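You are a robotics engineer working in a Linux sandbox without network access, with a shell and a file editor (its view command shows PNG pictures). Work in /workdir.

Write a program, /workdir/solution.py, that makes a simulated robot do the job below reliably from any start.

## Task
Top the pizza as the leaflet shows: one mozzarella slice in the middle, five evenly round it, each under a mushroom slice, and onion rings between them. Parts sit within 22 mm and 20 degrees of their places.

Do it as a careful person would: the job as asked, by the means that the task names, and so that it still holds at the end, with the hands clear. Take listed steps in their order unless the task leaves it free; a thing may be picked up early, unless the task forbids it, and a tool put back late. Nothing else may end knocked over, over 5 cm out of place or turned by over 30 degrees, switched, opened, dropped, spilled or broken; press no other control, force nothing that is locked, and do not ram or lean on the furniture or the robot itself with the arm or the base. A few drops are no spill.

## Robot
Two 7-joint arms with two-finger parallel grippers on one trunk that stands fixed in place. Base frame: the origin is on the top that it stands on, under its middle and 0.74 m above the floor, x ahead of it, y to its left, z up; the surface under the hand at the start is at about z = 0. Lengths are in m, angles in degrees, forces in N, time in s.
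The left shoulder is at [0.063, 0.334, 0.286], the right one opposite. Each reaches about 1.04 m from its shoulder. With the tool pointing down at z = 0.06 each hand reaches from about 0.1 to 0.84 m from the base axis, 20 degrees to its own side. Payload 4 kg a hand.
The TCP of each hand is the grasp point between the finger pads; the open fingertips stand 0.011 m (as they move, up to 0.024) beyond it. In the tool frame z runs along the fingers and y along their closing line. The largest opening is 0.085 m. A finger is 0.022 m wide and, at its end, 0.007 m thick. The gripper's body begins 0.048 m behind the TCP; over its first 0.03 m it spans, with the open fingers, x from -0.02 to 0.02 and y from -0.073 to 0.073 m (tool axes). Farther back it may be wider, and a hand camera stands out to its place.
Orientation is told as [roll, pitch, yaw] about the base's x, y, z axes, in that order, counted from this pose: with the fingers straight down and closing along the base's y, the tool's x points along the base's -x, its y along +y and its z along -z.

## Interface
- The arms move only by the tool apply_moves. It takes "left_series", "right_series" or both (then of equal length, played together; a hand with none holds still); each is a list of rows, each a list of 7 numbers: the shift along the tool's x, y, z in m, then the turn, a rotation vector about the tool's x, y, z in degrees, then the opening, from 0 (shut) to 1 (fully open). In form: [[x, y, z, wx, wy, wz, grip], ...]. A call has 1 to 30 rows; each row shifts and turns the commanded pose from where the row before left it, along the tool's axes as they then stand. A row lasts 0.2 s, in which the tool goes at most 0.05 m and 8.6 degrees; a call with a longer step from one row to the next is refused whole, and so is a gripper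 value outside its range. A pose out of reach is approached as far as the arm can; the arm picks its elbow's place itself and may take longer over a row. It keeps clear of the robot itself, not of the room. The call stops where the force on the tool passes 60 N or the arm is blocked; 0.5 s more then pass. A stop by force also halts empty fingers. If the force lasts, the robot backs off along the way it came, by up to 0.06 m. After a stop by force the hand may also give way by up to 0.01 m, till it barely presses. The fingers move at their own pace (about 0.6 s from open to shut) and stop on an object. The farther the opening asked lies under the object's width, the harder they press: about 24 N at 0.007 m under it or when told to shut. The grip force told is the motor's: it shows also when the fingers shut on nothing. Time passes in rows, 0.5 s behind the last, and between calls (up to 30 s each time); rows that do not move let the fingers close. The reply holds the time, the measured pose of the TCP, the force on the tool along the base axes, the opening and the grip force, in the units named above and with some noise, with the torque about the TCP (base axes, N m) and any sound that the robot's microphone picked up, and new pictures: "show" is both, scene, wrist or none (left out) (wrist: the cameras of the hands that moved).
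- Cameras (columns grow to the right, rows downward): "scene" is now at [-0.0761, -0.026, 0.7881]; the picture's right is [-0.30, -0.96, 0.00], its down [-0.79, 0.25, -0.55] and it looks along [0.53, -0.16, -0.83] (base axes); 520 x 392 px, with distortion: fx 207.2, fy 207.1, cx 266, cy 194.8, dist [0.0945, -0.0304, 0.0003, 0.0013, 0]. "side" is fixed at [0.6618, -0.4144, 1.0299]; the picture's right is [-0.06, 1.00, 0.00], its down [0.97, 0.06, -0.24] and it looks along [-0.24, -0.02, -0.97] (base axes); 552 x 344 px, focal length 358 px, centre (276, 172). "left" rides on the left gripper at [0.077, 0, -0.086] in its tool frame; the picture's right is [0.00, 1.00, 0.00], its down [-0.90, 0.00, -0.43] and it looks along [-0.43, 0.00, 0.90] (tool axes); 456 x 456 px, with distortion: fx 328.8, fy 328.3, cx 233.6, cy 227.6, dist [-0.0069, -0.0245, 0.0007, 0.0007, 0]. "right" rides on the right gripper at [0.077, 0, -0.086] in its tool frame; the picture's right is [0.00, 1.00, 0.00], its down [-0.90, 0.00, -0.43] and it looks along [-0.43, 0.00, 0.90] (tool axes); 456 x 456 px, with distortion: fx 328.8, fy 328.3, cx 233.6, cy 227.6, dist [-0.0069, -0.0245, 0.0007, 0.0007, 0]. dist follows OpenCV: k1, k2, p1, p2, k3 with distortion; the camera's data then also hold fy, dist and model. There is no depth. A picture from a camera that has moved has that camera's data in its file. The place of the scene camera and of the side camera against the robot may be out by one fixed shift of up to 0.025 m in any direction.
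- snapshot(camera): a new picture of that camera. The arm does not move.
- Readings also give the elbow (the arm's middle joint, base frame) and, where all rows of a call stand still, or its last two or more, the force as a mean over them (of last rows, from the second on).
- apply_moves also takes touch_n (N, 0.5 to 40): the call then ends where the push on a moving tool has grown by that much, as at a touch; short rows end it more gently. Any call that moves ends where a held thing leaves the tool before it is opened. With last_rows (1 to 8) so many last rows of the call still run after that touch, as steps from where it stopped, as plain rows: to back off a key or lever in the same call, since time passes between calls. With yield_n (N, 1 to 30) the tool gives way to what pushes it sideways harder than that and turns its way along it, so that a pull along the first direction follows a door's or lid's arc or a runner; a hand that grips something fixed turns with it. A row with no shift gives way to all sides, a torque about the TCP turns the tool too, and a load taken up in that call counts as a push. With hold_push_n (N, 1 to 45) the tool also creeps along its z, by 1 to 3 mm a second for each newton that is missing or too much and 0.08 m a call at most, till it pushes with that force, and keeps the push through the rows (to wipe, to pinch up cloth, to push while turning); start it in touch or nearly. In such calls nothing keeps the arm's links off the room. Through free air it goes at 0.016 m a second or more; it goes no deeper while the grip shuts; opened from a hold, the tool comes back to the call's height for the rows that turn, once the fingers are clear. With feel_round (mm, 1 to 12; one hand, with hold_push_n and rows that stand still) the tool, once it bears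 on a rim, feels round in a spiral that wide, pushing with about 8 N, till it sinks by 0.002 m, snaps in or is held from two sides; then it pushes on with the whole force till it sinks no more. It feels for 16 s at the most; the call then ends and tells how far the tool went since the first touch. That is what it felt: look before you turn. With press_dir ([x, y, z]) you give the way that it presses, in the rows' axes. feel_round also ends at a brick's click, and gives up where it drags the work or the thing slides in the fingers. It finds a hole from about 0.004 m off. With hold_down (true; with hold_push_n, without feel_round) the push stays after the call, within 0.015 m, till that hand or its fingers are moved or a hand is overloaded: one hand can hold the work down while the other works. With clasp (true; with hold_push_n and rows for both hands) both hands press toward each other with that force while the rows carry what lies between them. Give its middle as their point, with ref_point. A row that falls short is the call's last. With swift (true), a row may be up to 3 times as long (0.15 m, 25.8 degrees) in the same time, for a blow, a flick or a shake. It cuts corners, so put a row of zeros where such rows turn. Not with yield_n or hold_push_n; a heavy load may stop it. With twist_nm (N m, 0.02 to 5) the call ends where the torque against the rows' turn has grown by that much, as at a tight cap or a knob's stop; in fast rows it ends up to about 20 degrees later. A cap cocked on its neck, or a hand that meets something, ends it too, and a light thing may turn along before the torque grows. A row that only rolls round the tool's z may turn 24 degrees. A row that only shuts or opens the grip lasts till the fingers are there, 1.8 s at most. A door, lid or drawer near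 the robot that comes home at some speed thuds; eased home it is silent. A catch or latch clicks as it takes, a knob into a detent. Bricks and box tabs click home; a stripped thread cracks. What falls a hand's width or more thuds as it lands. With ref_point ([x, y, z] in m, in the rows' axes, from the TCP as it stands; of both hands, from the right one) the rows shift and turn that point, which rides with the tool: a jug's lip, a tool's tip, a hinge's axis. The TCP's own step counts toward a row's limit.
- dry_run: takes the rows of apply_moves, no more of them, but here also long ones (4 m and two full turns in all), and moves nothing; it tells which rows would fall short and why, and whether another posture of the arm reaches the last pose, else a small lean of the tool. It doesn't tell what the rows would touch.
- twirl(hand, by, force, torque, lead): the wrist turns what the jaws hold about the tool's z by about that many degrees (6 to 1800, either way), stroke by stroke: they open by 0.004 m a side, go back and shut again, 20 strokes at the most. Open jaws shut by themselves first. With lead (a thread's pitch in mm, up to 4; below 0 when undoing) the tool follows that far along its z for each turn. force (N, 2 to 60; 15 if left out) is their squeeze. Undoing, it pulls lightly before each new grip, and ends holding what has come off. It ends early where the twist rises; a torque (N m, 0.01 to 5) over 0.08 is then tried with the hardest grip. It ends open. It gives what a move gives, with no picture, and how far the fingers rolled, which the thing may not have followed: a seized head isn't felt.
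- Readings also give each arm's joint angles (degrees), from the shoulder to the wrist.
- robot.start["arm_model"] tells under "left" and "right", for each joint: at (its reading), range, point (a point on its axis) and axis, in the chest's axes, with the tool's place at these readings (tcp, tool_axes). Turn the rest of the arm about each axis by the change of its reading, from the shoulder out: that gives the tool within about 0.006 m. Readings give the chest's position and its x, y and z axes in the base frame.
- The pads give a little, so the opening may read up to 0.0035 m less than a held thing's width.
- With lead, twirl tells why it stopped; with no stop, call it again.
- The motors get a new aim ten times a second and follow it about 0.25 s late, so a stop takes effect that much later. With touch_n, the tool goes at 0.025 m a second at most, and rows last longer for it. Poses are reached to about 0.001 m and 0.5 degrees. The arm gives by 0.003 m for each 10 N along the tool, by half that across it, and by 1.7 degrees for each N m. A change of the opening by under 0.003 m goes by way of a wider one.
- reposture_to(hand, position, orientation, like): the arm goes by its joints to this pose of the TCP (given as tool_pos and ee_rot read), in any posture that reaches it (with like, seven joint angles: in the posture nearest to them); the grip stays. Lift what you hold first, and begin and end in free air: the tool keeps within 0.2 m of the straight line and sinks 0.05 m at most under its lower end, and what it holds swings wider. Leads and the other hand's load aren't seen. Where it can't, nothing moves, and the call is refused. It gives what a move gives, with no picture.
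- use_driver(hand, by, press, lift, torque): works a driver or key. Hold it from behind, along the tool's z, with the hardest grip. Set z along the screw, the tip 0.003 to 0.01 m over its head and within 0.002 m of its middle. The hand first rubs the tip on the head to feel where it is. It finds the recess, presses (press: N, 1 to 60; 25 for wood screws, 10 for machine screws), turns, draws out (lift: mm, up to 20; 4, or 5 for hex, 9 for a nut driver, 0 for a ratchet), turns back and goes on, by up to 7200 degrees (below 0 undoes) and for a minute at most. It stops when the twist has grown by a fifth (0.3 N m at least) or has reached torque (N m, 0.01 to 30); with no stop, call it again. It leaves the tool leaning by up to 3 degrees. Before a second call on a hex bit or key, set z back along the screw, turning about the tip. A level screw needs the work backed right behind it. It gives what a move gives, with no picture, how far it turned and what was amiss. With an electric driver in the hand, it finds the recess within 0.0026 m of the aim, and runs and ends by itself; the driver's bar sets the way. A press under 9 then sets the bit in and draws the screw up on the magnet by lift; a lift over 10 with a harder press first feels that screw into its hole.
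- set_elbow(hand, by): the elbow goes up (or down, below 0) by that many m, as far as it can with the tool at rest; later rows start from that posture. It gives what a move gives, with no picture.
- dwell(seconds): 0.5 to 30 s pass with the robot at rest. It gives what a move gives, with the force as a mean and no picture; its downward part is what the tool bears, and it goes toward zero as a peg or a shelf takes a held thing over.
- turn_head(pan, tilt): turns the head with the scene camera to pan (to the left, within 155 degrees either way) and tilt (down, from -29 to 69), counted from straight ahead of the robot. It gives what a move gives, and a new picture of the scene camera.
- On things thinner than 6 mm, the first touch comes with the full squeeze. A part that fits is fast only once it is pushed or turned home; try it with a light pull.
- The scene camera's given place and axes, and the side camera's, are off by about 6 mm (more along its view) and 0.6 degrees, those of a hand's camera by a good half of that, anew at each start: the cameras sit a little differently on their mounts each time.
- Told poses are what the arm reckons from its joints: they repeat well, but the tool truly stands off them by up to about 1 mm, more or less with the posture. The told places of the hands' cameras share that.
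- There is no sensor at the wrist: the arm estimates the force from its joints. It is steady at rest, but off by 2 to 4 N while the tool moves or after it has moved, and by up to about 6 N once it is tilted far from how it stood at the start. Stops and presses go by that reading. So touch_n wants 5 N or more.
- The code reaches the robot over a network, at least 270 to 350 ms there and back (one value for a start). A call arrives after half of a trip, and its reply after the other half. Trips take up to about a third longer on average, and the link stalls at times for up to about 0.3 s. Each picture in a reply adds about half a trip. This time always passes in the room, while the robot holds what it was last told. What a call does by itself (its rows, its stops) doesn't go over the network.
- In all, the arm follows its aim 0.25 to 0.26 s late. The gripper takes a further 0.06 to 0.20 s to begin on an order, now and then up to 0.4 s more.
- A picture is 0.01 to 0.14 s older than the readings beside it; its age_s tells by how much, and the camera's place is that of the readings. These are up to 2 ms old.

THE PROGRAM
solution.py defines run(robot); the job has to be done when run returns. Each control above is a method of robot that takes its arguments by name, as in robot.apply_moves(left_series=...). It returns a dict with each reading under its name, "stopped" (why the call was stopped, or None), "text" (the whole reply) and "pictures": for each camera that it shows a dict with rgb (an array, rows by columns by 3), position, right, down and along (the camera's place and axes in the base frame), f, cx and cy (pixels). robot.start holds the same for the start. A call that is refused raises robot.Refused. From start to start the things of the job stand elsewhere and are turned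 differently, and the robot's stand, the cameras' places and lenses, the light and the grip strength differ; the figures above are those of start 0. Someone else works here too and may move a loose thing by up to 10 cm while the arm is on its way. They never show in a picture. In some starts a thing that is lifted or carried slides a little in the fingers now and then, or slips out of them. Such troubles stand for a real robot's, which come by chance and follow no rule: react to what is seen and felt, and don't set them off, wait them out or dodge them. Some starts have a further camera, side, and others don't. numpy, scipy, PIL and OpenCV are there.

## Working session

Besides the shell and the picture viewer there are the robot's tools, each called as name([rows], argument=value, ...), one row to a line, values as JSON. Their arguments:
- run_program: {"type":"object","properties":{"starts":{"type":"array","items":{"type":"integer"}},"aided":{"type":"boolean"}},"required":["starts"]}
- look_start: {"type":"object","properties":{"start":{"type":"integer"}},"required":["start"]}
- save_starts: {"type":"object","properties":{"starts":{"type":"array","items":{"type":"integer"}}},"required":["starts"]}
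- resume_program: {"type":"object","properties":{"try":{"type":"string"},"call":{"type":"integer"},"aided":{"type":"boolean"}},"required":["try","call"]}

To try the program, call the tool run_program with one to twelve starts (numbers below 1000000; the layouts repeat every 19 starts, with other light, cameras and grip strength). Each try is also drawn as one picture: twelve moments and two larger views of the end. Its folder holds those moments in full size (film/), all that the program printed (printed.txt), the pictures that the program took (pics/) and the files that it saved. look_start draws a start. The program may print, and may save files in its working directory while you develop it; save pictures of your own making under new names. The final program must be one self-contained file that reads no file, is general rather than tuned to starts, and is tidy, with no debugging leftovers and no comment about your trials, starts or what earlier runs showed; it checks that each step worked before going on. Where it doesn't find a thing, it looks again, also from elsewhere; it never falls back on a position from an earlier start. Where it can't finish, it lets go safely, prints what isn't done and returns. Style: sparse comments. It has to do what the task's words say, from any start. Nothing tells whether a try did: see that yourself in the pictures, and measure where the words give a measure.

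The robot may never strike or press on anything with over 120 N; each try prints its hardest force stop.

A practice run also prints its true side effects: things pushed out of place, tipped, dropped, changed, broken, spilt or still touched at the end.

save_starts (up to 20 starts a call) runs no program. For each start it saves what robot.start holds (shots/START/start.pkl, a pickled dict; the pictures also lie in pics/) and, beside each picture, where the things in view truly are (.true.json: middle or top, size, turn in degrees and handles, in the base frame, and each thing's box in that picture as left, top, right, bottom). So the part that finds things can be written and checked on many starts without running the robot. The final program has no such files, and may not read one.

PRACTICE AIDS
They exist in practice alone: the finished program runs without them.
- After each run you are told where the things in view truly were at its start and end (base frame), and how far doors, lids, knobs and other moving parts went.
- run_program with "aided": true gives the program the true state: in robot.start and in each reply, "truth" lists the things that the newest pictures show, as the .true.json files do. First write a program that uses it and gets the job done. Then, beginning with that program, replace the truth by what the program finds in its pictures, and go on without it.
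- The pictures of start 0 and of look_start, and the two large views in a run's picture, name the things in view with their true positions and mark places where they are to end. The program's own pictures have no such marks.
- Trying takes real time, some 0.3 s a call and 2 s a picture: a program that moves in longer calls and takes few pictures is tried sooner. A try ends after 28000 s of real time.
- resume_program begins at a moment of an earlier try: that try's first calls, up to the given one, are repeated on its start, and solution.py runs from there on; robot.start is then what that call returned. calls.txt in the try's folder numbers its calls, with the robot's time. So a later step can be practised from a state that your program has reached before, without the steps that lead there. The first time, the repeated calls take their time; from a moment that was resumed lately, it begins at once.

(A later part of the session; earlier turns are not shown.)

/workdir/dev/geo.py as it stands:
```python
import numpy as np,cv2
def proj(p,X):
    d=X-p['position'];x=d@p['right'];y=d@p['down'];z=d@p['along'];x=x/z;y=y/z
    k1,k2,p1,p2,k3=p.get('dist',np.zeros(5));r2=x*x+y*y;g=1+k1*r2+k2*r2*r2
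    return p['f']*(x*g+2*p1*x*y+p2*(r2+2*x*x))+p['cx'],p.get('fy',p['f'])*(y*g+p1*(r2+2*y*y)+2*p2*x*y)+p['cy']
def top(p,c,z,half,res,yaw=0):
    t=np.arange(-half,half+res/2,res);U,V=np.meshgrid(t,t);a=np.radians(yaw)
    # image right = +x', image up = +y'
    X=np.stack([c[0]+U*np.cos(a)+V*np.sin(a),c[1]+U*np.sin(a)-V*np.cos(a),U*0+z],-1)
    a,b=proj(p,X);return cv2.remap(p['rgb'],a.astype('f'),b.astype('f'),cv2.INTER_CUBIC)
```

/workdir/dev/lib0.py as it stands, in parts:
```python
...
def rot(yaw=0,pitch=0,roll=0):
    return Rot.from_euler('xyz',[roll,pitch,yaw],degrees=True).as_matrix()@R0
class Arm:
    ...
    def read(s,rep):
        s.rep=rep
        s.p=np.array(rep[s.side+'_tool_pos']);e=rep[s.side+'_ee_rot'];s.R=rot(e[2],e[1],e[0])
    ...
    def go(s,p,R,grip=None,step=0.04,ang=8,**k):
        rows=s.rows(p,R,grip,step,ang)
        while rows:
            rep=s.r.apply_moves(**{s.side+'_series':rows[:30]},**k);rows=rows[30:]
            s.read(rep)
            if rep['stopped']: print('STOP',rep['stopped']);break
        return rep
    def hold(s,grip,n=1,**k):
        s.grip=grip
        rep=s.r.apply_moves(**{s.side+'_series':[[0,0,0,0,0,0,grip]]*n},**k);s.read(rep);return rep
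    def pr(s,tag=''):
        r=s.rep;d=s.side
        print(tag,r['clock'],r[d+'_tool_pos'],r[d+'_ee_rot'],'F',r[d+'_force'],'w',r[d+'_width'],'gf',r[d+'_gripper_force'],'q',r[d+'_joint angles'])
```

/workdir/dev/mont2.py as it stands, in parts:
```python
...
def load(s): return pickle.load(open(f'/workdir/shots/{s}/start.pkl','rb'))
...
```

run_program(starts=[5,3,11], aided=true)

```text
start 5: the program ran to its end; ended at 314 s after 195 calls; force stops 0; side effects: topping mushroom2 broken; topping mushroom5 broken; picture: runs/008_start5/film.png
truly, at the start (base frame, m): pizza base middle [0.443, -0.231, 0.008], turned -46.0 degrees; mozzarella slice middle [0.147, -0.066, 0.017], turned 157.0 degrees; mozzarella slice middle [0.212, -0.125, 0.017], turned -136.0 degrees; mozzarella slice middle [0.208, 0.001, 0.017], turned -69.0 degrees; mozzarella slice middle [0.272, -0.059, 0.017], turned -2.0 degrees; mozzarella slice middle [0.269, 0.067, 0.017], turned 65.0 degrees; mozzarella slice middle [0.333, 0.007, 0.017], turned 132.0 degrees; mushroom slice middle [0.526, -0.438, 0.017], turned 155.0 degrees; mushroom slice middle [0.574, -0.486, 0.017], turned -138.0 degrees; mushroom slice middle [0.622, -0.535, 0.017], turned -71.0 degrees; mushroom slice middle [0.577, -0.388, 0.017], turned -4.0 degrees; mushroom slice middle [0.626, -0.436, 0.017], turned 63.0 degrees; onion ring middle [0.628, -0.337, 0.017], turned 155.0 degrees; onion ring middle [0.676, -0.385, 0.017], turned -138.0 degrees; onion ring middle [0.724, -0.433, 0.017], turned -71.0 degrees; onion ring middle [0.679, -0.286, 0.017], turned -4.0 degrees
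truly, at the end (base frame, m): pizza base middle [0.443, -0.231, 0.008], turned -46.0 degrees; mozzarella slice middle [0.147, -0.066, 0.017], turned 157.0 degrees; mozzarella slice middle [0.212, -0.125, 0.017], turned -136.0 degrees; mozzarella slice middle [0.208, 0.001, 0.017], turned -69.0 degrees; mozzarella slice middle [0.272, -0.059, 0.017], turned -2.0 degrees; mozzarella slice middle [0.269, 0.067, 0.017], turned 65.0 degrees; mozzarella slice middle [0.333, 0.007, 0.017], turned 132.0 degrees; mushroom slice middle [0.526, -0.437, 0.017], turned 155.0 degrees; mushroom slice middle [0.574, -0.487, 0.017], turned -137.0 degrees; mushroom slice middle [0.622, -0.536, 0.017], turned -71.0 degrees; mushroom slice middle [0.577, -0.388, 0.017], turned -4.0 degrees; mushroom slice middle [0.626, -0.437, 0.017], turned 63.0 degrees; onion ring middle [0.628, -0.337, 0.017], turned 155.0 degrees; onion ring middle [0.676, -0.385, 0.017], turned -138.0 degrees; onion ring middle [0.724, -0.433, 0.017], turned -71.0 degrees; onion ring middle [0.679, -0.286, 0.017], turned -4.0 degrees
shut 27.7
only40 25 f med 6.9 first (42.2, 6.7, 1.2) last [(42.2, 6.7, 1.2), (42.2, 7.2, 1.2), (42.2, 7.1, 1.2)] max (42.2, 7.3, 1.4)
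moving41.5 25 f med 0.1 first (41.9, 0.0, 2.3) last [(41.6, 0.1, 2.3), (41.6, 0.2, 2.2), (41.6, 0.2, 2.2)] max (41.3, 0.8, 2.2)
two41.5 4 f med 3.8 first (42.9, 3.6, 2.4) last [(43.2, 4.0, 2.6), (40.9, 28.3, 2.5), (41.9, 1.2, 2.4)] max (40.9, 28.3, 2.5)
only38.5 25 f med 12.2 first (41.6, 12.5, 1.9) last [(41.6, 12.2, 1.9), (41.6, 12.8, 1.3), (41.6, 12.8, 1.7)] max (41.6, 12.8, 1.3)
ramp41.5 8 f med 4.9 first (43.2, 3.6, 2.7) last [(42.9, 5.2, 2.7), (42.9, 5.2, 2.8), (41.3, 0.2, 4.4)] max (42.2, 6.2, 3.0)

start 3: the program ran to its end; ended at 465 s after 292 calls; force stops 0; side effects: none; picture: runs/008_start3/film.png
truly, at the start (base frame, m): pizza base middle [0.399, -0.246, 0.008], turned -45.0 degrees; mozzarella slice middle [0.126, -0.087, 0.017], turned 157.0 degrees; mozzarella slice middle [0.19, -0.147, 0.017], turned -136.0 degrees; mozzarella slice middle [0.188, -0.021, 0.017], turned -69.0 degrees; mozzarella slice middle [0.251, -0.082, 0.017], turned -2.0 degrees; mozzarella slice middle [0.249, 0.044, 0.017], turned 65.0 degrees; mozzarella slice middle [0.313, -0.016, 0.017], turned 132.0 degrees; mushroom slice middle [0.491, -0.473, 0.017], turned 155.0 degrees; mushroom slice middle [0.538, -0.521, 0.017], turned -138.0 degrees; mushroom slice middle [0.586, -0.57, 0.017], turned -71.0 degrees; mushroom slice middle [0.542, -0.423, 0.017], turned -4.0 degrees; mushroom slice middle [0.59, -0.471, 0.017], turned 63.0 degrees; onion ring middle [0.593, -0.372, 0.017], turned 155.0 degrees; onion ring middle [0.641, -0.42, 0.017], turned -138.0 degrees; onion ring middle [0.689, -0.468, 0.017], turned -71.0 degrees; onion ring middle [0.643, -0.321, 0.017], turned -4.0 degrees
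truly, at the end (base frame, m): pizza base middle [0.399, -0.246, 0.008], turned -45.0 degrees; mozzarella slice middle [0.126, -0.087, 0.017], turned 157.0 degrees; mozzarella slice middle [0.19, -0.147, 0.017], turned -136.0 degrees; mozzarella slice middle [0.188, -0.021, 0.017], turned -69.0 degrees; mozzarella slice middle [0.251, -0.082, 0.017], turned -2.0 degrees; mozzarella slice middle [0.249, 0.044, 0.017], turned 65.0 degrees; mozzarella slice middle [0.313, -0.016, 0.017], turned 132.0 degrees; mushroom slice middle [0.491, -0.474, 0.017], turned 155.0 degrees; mushroom slice middle [0.538, -0.522, 0.017], turned -138.0 degrees; mushroom slice middle [0.587, -0.569, 0.017], turned -71.0 degrees; mushroom slice middle [0.542, -0.424, 0.017], turned -4.0 degrees; mushroom slice middle [0.59, -0.471, 0.017], turned 63.0 degrees; onion ring middle [0.593, -0.372, 0.017], turned 155.0 degrees; onion ring middle [0.641, -0.42, 0.017], turned -138.0 degrees; onion ring middle [0.689, -0.468, 0.017], turned -71.0 degrees; onion ring middle [0.644, -0.321, 0.017], turned -4.0 degrees
shut 31.4
only40 25 f med 7.6 first (42.4, 5.9, 1.2) last [(42.0, 7.7, 1.5), (42.0, 7.4, 1.2), (42.0, 7.5, 1.3)] max (42.0, 8.3, 1.3)
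moving41.5 25 f med 4.0 first (42.8, 4.3, 2.5) last [(42.8, 4.0, 2.3), (43.3, 3.5, 2.2), (43.3, 4.1, 2.3)] max (42.8, 4.3, 2.5)
two41.5 25 f med 4.0 first (43.3, 3.7, 2.4) last [(42.8, 4.1, 2.4), (42.8, 3.9, 3.0), (42.8, 4.0, 2.5)] max (42.8, 4.5, 2.6)
only38.5 25 f med 10.9 first (41.6, 11.0, 2.0) last [(41.6, 11.1, 1.4), (41.6, 11.2, 1.2), (41.6, 10.9, 1.9)] max (41.6, 11.5, 1.9)
ramp41.5 25 f med 4.3 first (42.8, 5.2, 3.3) last [(43.3, 3.6, 2.9), (42.8, 4.7, 2.7), (42.8, 4.3, 3.2)] max (42.0, 12.1, 2.6)

start 11: the program ran to its end; ended at 360 s after 252 calls; force stops 0; side effects: topping mushroom5 broken; picture: runs/008_start11/film.png
truly, at the start (base frame, m): pizza base middle [0.43, -0.23, 0.008], turned -49.0 degrees; mozzarella slice middle [0.157, -0.056, 0.017], turned 159.0 degrees; mozzarella slice middle [0.223, -0.114, 0.017], turned -134.0 degrees; mozzarella slice middle [0.216, 0.012, 0.017], turned -67.0 degrees; mozzarella slice middle [0.282, -0.046, 0.017], turned 0.0 degrees; mozzarella slice middle [0.275, 0.08, 0.017], turned 67.0 degrees; mozzarella slice middle [0.342, 0.022, 0.017], turned 134.0 degrees; mushroom slice middle [0.532, -0.441, 0.017], turned 150.0 degrees; mushroom slice middle [0.575, -0.494, 0.017], turned -143.0 degrees; mushroom slice middle [0.618, -0.546, 0.017], turned -76.0 degrees; mushroom slice middle [0.587, -0.396, 0.017], turned -9.0 degrees; mushroom slice middle [0.631, -0.448, 0.017], turned 58.0 degrees; onion ring middle [0.642, -0.35, 0.017], turned 150.0 degrees; onion ring middle [0.686, -0.402, 0.017], turned -143.0 degrees; onion ring middle [0.729, -0.454, 0.017], turned -76.0 degrees; onion ring middle [0.697, -0.304, 0.017], turned -9.0 degrees
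truly, at the end (base frame, m): pizza base middle [0.43, -0.23, 0.008], turned -49.0 degrees; mozzarella slice middle [0.157, -0.056, 0.017], turned 159.0 degrees; mozzarella slice middle [0.223, -0.114, 0.017], turned -134.0 degrees; mozzarella slice middle [0.216, 0.012, 0.017], turned -67.0 degrees; mozzarella slice middle [0.282, -0.046, 0.017], turned 0.0 degrees; mozzarella slice middle [0.275, 0.08, 0.017], turned 67.0 degrees; mozzarella slice middle [0.342, 0.022, 0.017], turned 134.0 degrees; mushroom slice middle [0.532, -0.442, 0.017], turned 150.0 degrees; mushroom slice middle [0.575, -0.494, 0.017], turned -143.0 degrees; mushroom slice middle [0.619, -0.546, 0.017], turned -76.0 degrees; mushroom slice middle [0.587, -0.395, 0.017], turned -9.0 degrees; mushroom slice middle [0.631, -0.448, 0.017], turned 58.0 degrees; onion ring middle [0.642, -0.35, 0.017], turned 150.0 degrees; onion ring middle [0.686, -0.402, 0.017], turned -143.0 degrees; onion ring middle [0.729, -0.454, 0.017], turned -76.0 degrees; onion ring middle [0.697, -0.304, 0.017], turned -9.0 degrees
shut 31.3
only40 25 f med 7.2 first (42.4, 6.5, 1.2) last [(42.1, 7.5, 1.4), (42.1, 6.9, 1.2), (42.1, 7.0, 1.2)] max (42.1, 8.2, 1.2)
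moving41.5 25 f med 3.7 first (43.2, 3.9, 2.2) last [(43.2, 4.0, 2.4), (43.2, 3.5, 2.2), (43.2, 3.6, 2.6)] max (43.2, 4.2, 2.2)
two41.5 25 f med 3.8 first (43.2, 3.2, 2.3) last [(43.2, 3.8, 2.3), (43.2, 3.9, 2.4), (43.2, 4.0, 2.4)] max (42.9, 5.4, 2.4)
only38.5 25 f med 10.6 first (42.1, 9.1, 1.4) last [(41.6, 9.9, 1.9), (41.6, 10.6, 1.4), (41.6, 10.7, 1.7)] max (41.6, 11.3, 1.6)
ramp41.5 5 f med 4.0 first (42.9, 4.5, 2.6) last [(43.2, 3.7, 2.9), (42.9, 4.0, 2.4), (45.1, 0.2, 3.2)] max (42.9, 5.0, 2.8)
```

```bash
cd /workdir; cat dev/lib0.py - > solution.py <<'E'
def run(robot):
    L=Arm(robot,'left');R=Arm(robot,'right')
    pics={}
    def keep(name,A,rep):
        p=rep['pictures'][A.side];p['tp']=A.p.copy();p['tR']=A.R.copy();p['w']=rep[A.side+'_width'];pics[name]=p
    def view(A,name,p,o):
        A.go(p,o);keep(name,A,A.hold(1,2,show='wrist'));A.pr(name)
    view(L,'m0',[0.42,0.31,0.16],rot(0))
    view(L,'m1',[0.36,0.36,0.12],rot(80))
    view(L,'m2',[0.32,0.31,0.09],rot(160))
    rep=robot.set_elbow(hand='left',by=0.3);L.read(rep);L.pr('elbow');print(rep['stopped'],rep['left_elbow'])
    view(L,'park',[0.2,0.6,0.35],rot(200))
    view(R,'o0',[0.46,-0.26,0.12],rot(0))
    view(R,'l0',[0.585,-0.09,0.165],rot(0,-22))
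    view(R,'l1',[0.585,0.05,0.165],rot(0,-22))
    view(R,'l2',[0.615,0.085,0.235],rot(0,-15))
    R.go([0.45,-0.1,0.2],rot(0))
    view(R,'o1',[0.40,-0.22,0.12],rot(80))
    view(R,'o2',[0.36,-0.26,0.09],rot(160))
    rep=robot.set_elbow(hand='right',by=0.3);R.read(rep);R.pr('elbow');print(rep['stopped'],rep['right_elbow'])
    print(rep['text'])
    for a in (-300,-200,-150,150,200,300): print(a,robot.dry_run(right_series=[[0,0,0,0,0,a,1]])['text'])
    rep=robot.turn_head(pan=-60,tilt=30);pics['h0']=rep['pictures']['scene']
    rep=robot.turn_head(pan=50,tilt=25);pics['h1']=rep['pictures']['scene']
    pickle.dump(pics,open('pics.pkl','wb'))
E
```

```text
(no output)
```

run_program(starts=[6])

```text
start 6: the program ran to its end; ended at 48 s after 31 calls; force stops 0; side effects: none; picture: runs/009_start6/film.png
truly, at the start (base frame, m): pizza base middle [0.354, 0.031, 0.008], turned -93.0 degrees; mozzarella slice middle [0.258, 0.354, 0.017], turned 108.0 degrees; mozzarella slice middle [0.256, 0.266, 0.017], turned 175.0 degrees; mozzarella slice middle [0.348, 0.352, 0.017], turned -118.0 degrees; mozzarella slice middle [0.346, 0.264, 0.017], turned -51.0 degrees; mozzarella slice middle [0.438, 0.349, 0.017], turned 16.0 degrees; mozzarella slice middle [0.435, 0.261, 0.017], turned 83.0 degrees; mushroom slice middle [0.265, -0.19, 0.017], turned 109.0 degrees; mushroom slice middle [0.263, -0.258, 0.017], turned 176.0 degrees; mushroom slice middle [0.261, -0.326, 0.017], turned -117.0 degrees; mushroom slice middle [0.336, -0.193, 0.017], turned -50.0 degrees; mushroom slice middle [0.335, -0.261, 0.017], turned 17.0 degrees; onion ring middle [0.409, -0.194, 0.017], turned 109.0 degrees; onion ring middle [0.407, -0.262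, 0.017], turned 176.0 degrees; onion ring middle [0.405, -0.33, 0.017], turned -117.0 degrees; onion ring middle [0.481, -0.196, 0.017], turned -50.0 degrees
truly, at the end (base frame, m): pizza base middle [0.354, 0.031, 0.008], turned -93.0 degrees; mozzarella slice middle [0.258, 0.354, 0.017], turned 108.0 degrees; mozzarella slice middle [0.256, 0.266, 0.017], turned 175.0 degrees; mozzarella slice middle [0.376, 0.339, 0.017], turned -117.0 degrees; mozzarella slice middle [0.346, 0.264, 0.017], turned -51.0 degrees; mozzarella slice middle [0.438, 0.349, 0.017], turned 16.0 degrees; mozzarella slice middle [0.435, 0.261, 0.017], turned 83.0 degrees; mushroom slice middle [0.265, -0.19, 0.017], turned 109.0 degrees; mushroom slice middle [0.263, -0.258, 0.017], turned 176.0 degrees; mushroom slice middle [0.261, -0.326, 0.017], turned -117.0 degrees; mushroom slice middle [0.336, -0.193, 0.017], turned -50.0 degrees; mushroom slice middle [0.335, -0.261, 0.017], turned 17.0 degrees; onion ring middle [0.409, -0.194, 0.017], turned 109.0 degrees; onion ring middle [0.407, -0.262, 0.017], turned 176.0 degrees; onion ring middle [0.405, -0.33, 0.017], turned -117.0 degrees; onion ring middle [0.481, -0.196, 0.017], turned -50.0 degrees
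.198, 0.5991, 0.3504] [0.0, 0.3, -159.8] F [0.3, 0.9, -0.6] w 0.0853 gf 0.1 q [-22.9, -2.9, 38.7, 100.8, 1.6, 81.3, 41.0]
o0 20.3 [0.4597, -0.2602, 0.1198] [0.0, 0.0, 0.0] F [-0.2, -0.3, 0.5] w 0.0853 gf 0.1 q [-31.3, 46.6, -66.8, 108.6, 50.0, 60.6, 122.9]
l0 23.8 [0.5853, -0.0897, 0.1649] [0.2, -22.0, -0.2] F [-1.8, -0.9, -1.2] w 0.0853 gf 0.0 q [-2.6, 45.4, -56.8, 93.7, 65.4, 56.9, 102.5]
l1 26.9 [0.5842, 0.0497, 0.1652] [0.0, -21.9, 0.2] F [-0.9, -1.6, -0.7] w 0.0853 gf 0.0 q [17.4, 53.0, -53.5, 75.0, 65.0, 66.9, 100.3]
l2 29.8 [0.615, 0.0851, 0.2353] [-0.3, -15.0, 0.1] F [-0.7, -1.1, 0.5] w 0.0853 gf 0.1 q [25.1, 57.6, -55.1, 44.3, 57.0, 85.4, 119.8]
o1 36.7 [0.4, -0.2201, 0.1199] [0.5, 0.2, 79.7] F [-0.4, -1.3, 0.1] w 0.0853 gf 0.0 q [-30.3, 63.1, -91.4, 116.7, 64.6, 79.6, 175.4]
o2 39.7 [0.3901, -0.228, 0.1138] [0.1, 0.2, 96.5] F [0.6, -0.4, -1.0] w 0.0853 gf 0.1 q [-21.5, 92.4, -120.3, 119.8, 75.8, 117.4, 175.3]
elbow 41.0 [0.3901, -0.228, 0.1137] [0.1, 0.2, 96.5] F [0.9, -0.3, -0.7] w 0.0853 gf 0.0 q [-21.5, 92.4, -120.3, 119.8, 75.8, 117.4, 175.3]
None [0.446, -0.498, 0.274]
clock: 41.0
left_tool_pos: [0.1979, 0.5989, 0.3502]
left_ee_rot: [0.0, 0.3, -159.8]
left_force: [-0.7, 1.3, -0.1]
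left_ft_torque: [-0.09, -0.11, 0.05]
left_width: 0.0853
left_gripper_force: 0.1
left_joint angles: [-22.9, -2.9, 38.7, 100.8, 1.6, 81.3, 41.0]
left_elbow: [0.0409, 0.329, 0.7061]
right_tool_pos: [0.3901, -0.228, 0.1137]
right_ee_rot: [0.1, 0.2, 96.5]
right_force: [0.9, -0.3, -0.7]
right_ft_torque: [0.04, 0.16, 0.01]
right_width: 0.0853
right_gripper_force: 0.0
right_joint angles: [-21.5, 92.4, -120.3, 119.8, 75.8, 117.4, 175.3]
right_elbow: [0.446, -0.498, 0.274]
right hand out of reach, approached as far as the arm can: row 1
chest position: [0.0001, 0.0002, 0.2859]
chest axes: [[1.0, 0.0, 0.0], [0.0, 1.0, 0.0], [0.0, 0.0, 1.0]]
head pan, tilt: [-3.0, 63.5]
-300 right hand would fall short: row 1 (row 1: joint 6, 7 at its end (1 is at the shoulder); short by 0.001 m and 299.0 degrees; another posture of the arm reaches the last pose)
-200 right hand would fall short: row 1 (row 1: joint 6, 7 at its end (1 is at the shoulder); short by 0.001 m and 200.0 degrees; another posture of the arm reaches the last pose)
-150 right hand would fall short: row 1 (row 1: joint 6, 7 at its end (1 is at the shoulder); short by 0.001 m and 150.0 degrees; another posture of the arm reaches the last pose)
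150 every row is in reach
200 every row is in reach
300 every row is in reach
```

```bash
cd /workdir; head -5 runs/009_start6/printed.txt; cat > dev/t2.py <<'E'
import pickle,sys;sys.path.insert(0,'dev')
from geo import *
P=pickle.load(open('runs/009_start6/pics.pkl','rb'))
def warp(p,q,U,V):
    x0,tilt,yaw=q;t=np.radians(tilt);a=np.radians(yaw)
    f=np.array([np.cos(a),np.sin(a),0]);u=np.array([np.sin(a),-np.cos(a),0]);v=f*np.cos(t)+np.array([0,0,np.sin(t)])
    X=np.array([x0,0.03,0])+U[...,None]*u+V[...,None]*v
    a,b=proj(p,X);return cv2.remap(p['rgb'],a.astype('f'),b.astype('f'),cv2.INTER_CUBIC)
q=(0.5313,60,0)
U,V=np.meshgrid(np.arange(0.128-0.056,0.128+0.056,0.00014)[:800],np.arange(0.069+0.056,0.069-0.056,-0.00014)[:800])
a=warp(P['l0'],q,U,V)
U,V=np.meshgrid(np.arange(-0.025-0.08,-0.025+0.08,0.0002)[:800],np.arange(0.075+0.08,0.075-0.08,-0.0002)[:800])
b=warp(P['l1'],q,U,V)
r1=np.clip(1.4*np.hstack([a,b]),0,255).astype('u1')
r2=np.hstack([cv2.resize(P[k]['rgb'],(533,400)) for k in ('h0','h1')]+[cv2.resize(P['l2']['rgb'][::-1,::-1],(400,400))]);r2=np.pad(r2,((0,0),(0,1600-r2.shape[1]),(0,0)))
cv2.imwrite('dev/m.jpg',np.vstack([r1,r2])[:,:,::-1],[1,92])
E
python3 dev/t2.py
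```

```text
m0 3.1 [0.4202, 0.3098, 0.1597] [0.0, 0.0, 0.2] F [0.4, 1.6, 1.4] w 0.0853 gf 0.1 q [-24.1, 22.5, -35.5, 114.1, 17.2, 48.6, 159.0]
m1 7.2 [0.3598, 0.3604, 0.1203] [-0.1, 0.2, 79.8] F [0.7, 0.9, 0.7] w 0.0853 gf 0.0 q [-18.0, 17.8, -14.5, 128.0, 7.4, 34.9, 98.3]
m2 11.6 [0.3201, 0.3101, 0.0888] [-0.1, -0.1, 159.7] F [0.9, 1.5, 0.9] w 0.0853 gf 0.0 q [9.2, 18.3, 6.1, 137.6, -4.3, 24.3, 20.8]
elbow 12.8 [0.3201, 0.3101, 0.0888] [-0.1, -0.1, 159.7] F [0.9, 1.3, 1.1] w 0.0853 gf 0.2 q [9.2, 18.3, 6.1, 137.6, -4.3, 24.3, 20.8]
None [0.192, 0.3141, 0.685]
```

View /workdir/dev/m.jpg

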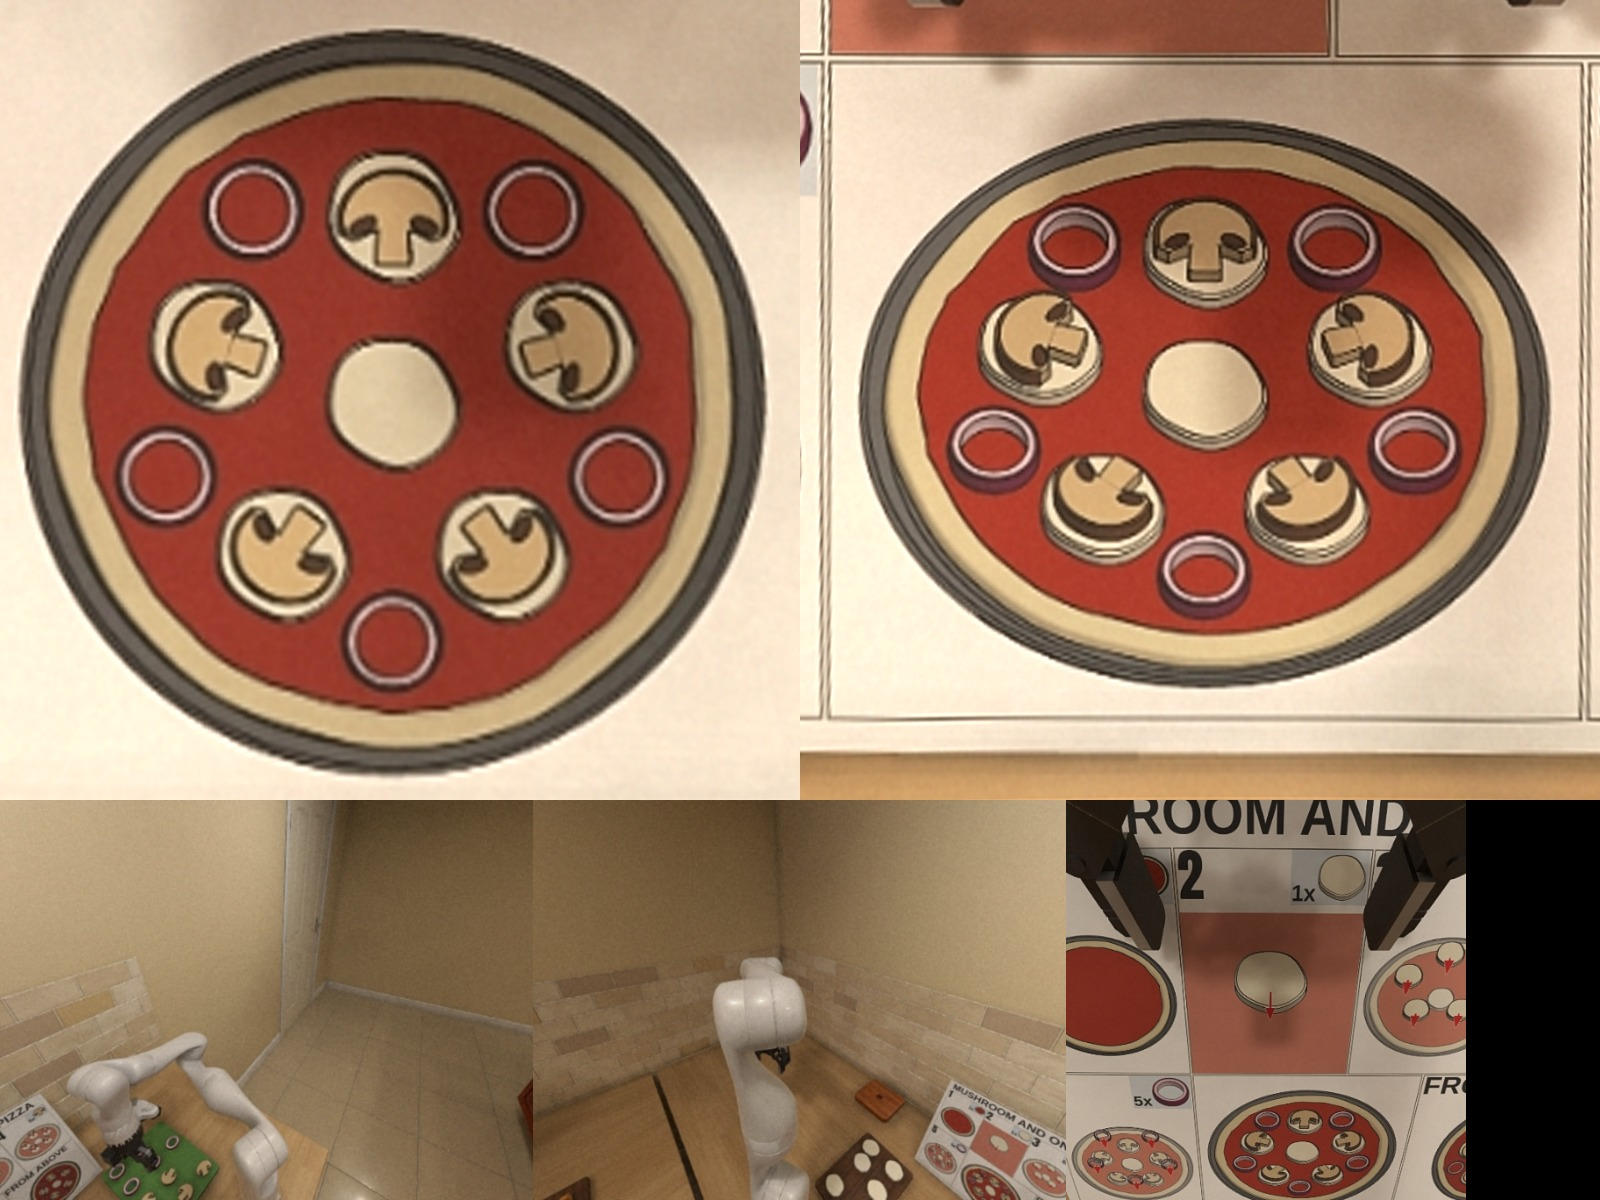

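```bash
cd /workdir; cat > dev/t3.py <<'E'
import pickle,sys;sys.path.insert(0,'dev')
from geo import *
from scipy.ndimage import map_coordinates,gaussian_filter1d
P=pickle.load(open('runs/009_start6/pics.pkl','rb'))
T=[(0.258,0.354,108),(0.256,0.266,175),(0.348,0.352,-118),(0.346,0.264,-51),(0.438,0.349,16),(0.435,0.261,83)]
ims=[];R=[]
for k in ('m0','m1','m2'):
  p=P[k]
  for x,y,a in T:
    u,v=proj(p,np.array([x,y,0.022]))
    if not(70<u<386 and 70<v<250): continue
    im=top(p,(x,y),0.022,0.035,0.0002,a);ims.append(im)
    g=cv2.GaussianBlur(im[...,2].astype('f'),(0,0),1)
    th=np.radians(np.arange(0,360,5));r=np.arange(100,165,0.5)
    S=map_coordinates(g,[175-np.sin(th)[:,None]*r,175+np.cos(th)[:,None]*r],order=1)
    d=np.gradient(S,axis=1);rr=r[d.argmin(1)]*0.2
    F=np.fft.rfft(rr)/len(rr)*2
    print(k,a,np.round(F[0].real/2,1),[(n,round(abs(F[n]),2),int(np.degrees(np.angle(F[n])))) for n in range(2,8)])
p=P['o0']
for x,y,a in [(0.409,-0.194,109),(0.407,-0.262,176),(0.405,-0.33,-117)]: ims.append(top(p,(x,y),0.022,0.035,0.0002,a))
ims=ims[:7]+ims[-3:]
while len(ims)%5: ims.append(ims[0]*0)
cv2.imwrite('dev/m.jpg',np.vstack([np.hstack(ims[i:i+5]) for i in range(0,len(ims),5)])[:,:,::-1],[1,92])
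E
python3 dev/t3.py | sed 's/np.float64//g'
```

```text
m0 -118 27.2 [(2, (0.9), 85), (3, (0.03), 32), (4, (0.06), -116), (5, (0.5), 55), (6, (0.07), 52), (7, (0.03), -41)]
m0 -51 27.2 [(2, (0.96), 90), (3, (0.07), 152), (4, (0.08), 167), (5, (0.49), 57), (6, (0.11), 106), (7, (0.03), 129)]
m0 16 27.2 [(2, (0.93), 94), (3, (0.05), -49), (4, (0.04), 171), (5, (0.48), 57), (6, (0.03), 0), (7, (0.02), 46)]
m0 83 27.2 [(2, (0.94), 88), (3, (0.03), 10), (4, (0.03), 54), (5, (0.5), 58), (6, (0.01), 171), (7, (0.03), 30)]
m1 -118 27.2 [(2, (0.96), 93), (3, (0.07), 19), (4, (0.05), -46), (5, (0.53), 54), (6, (0.07), -24), (7, (0.05), -157)]
m1 16 27.3 [(2, (0.82), 101), (3, (0.19), -4), (4, (0.16), 125), (5, (0.38), 64), (6, (0.13), 6), (7, (0.11), 96)]
m2 -118 27.4 [(2, (0.44), 92), (3, (0.24), 12), (4, (0.58), -98), (5, (1.83), -148), (6, (0.73), -145), (7, (0.41), 95)]
m2 -51 27.2 [(2, (0.97), 78), (3, (0.16), -72), (4, (0.2), -153), (5, (0.64), 64), (6, (0.19), 11), (7, (0.14), -72)]
```

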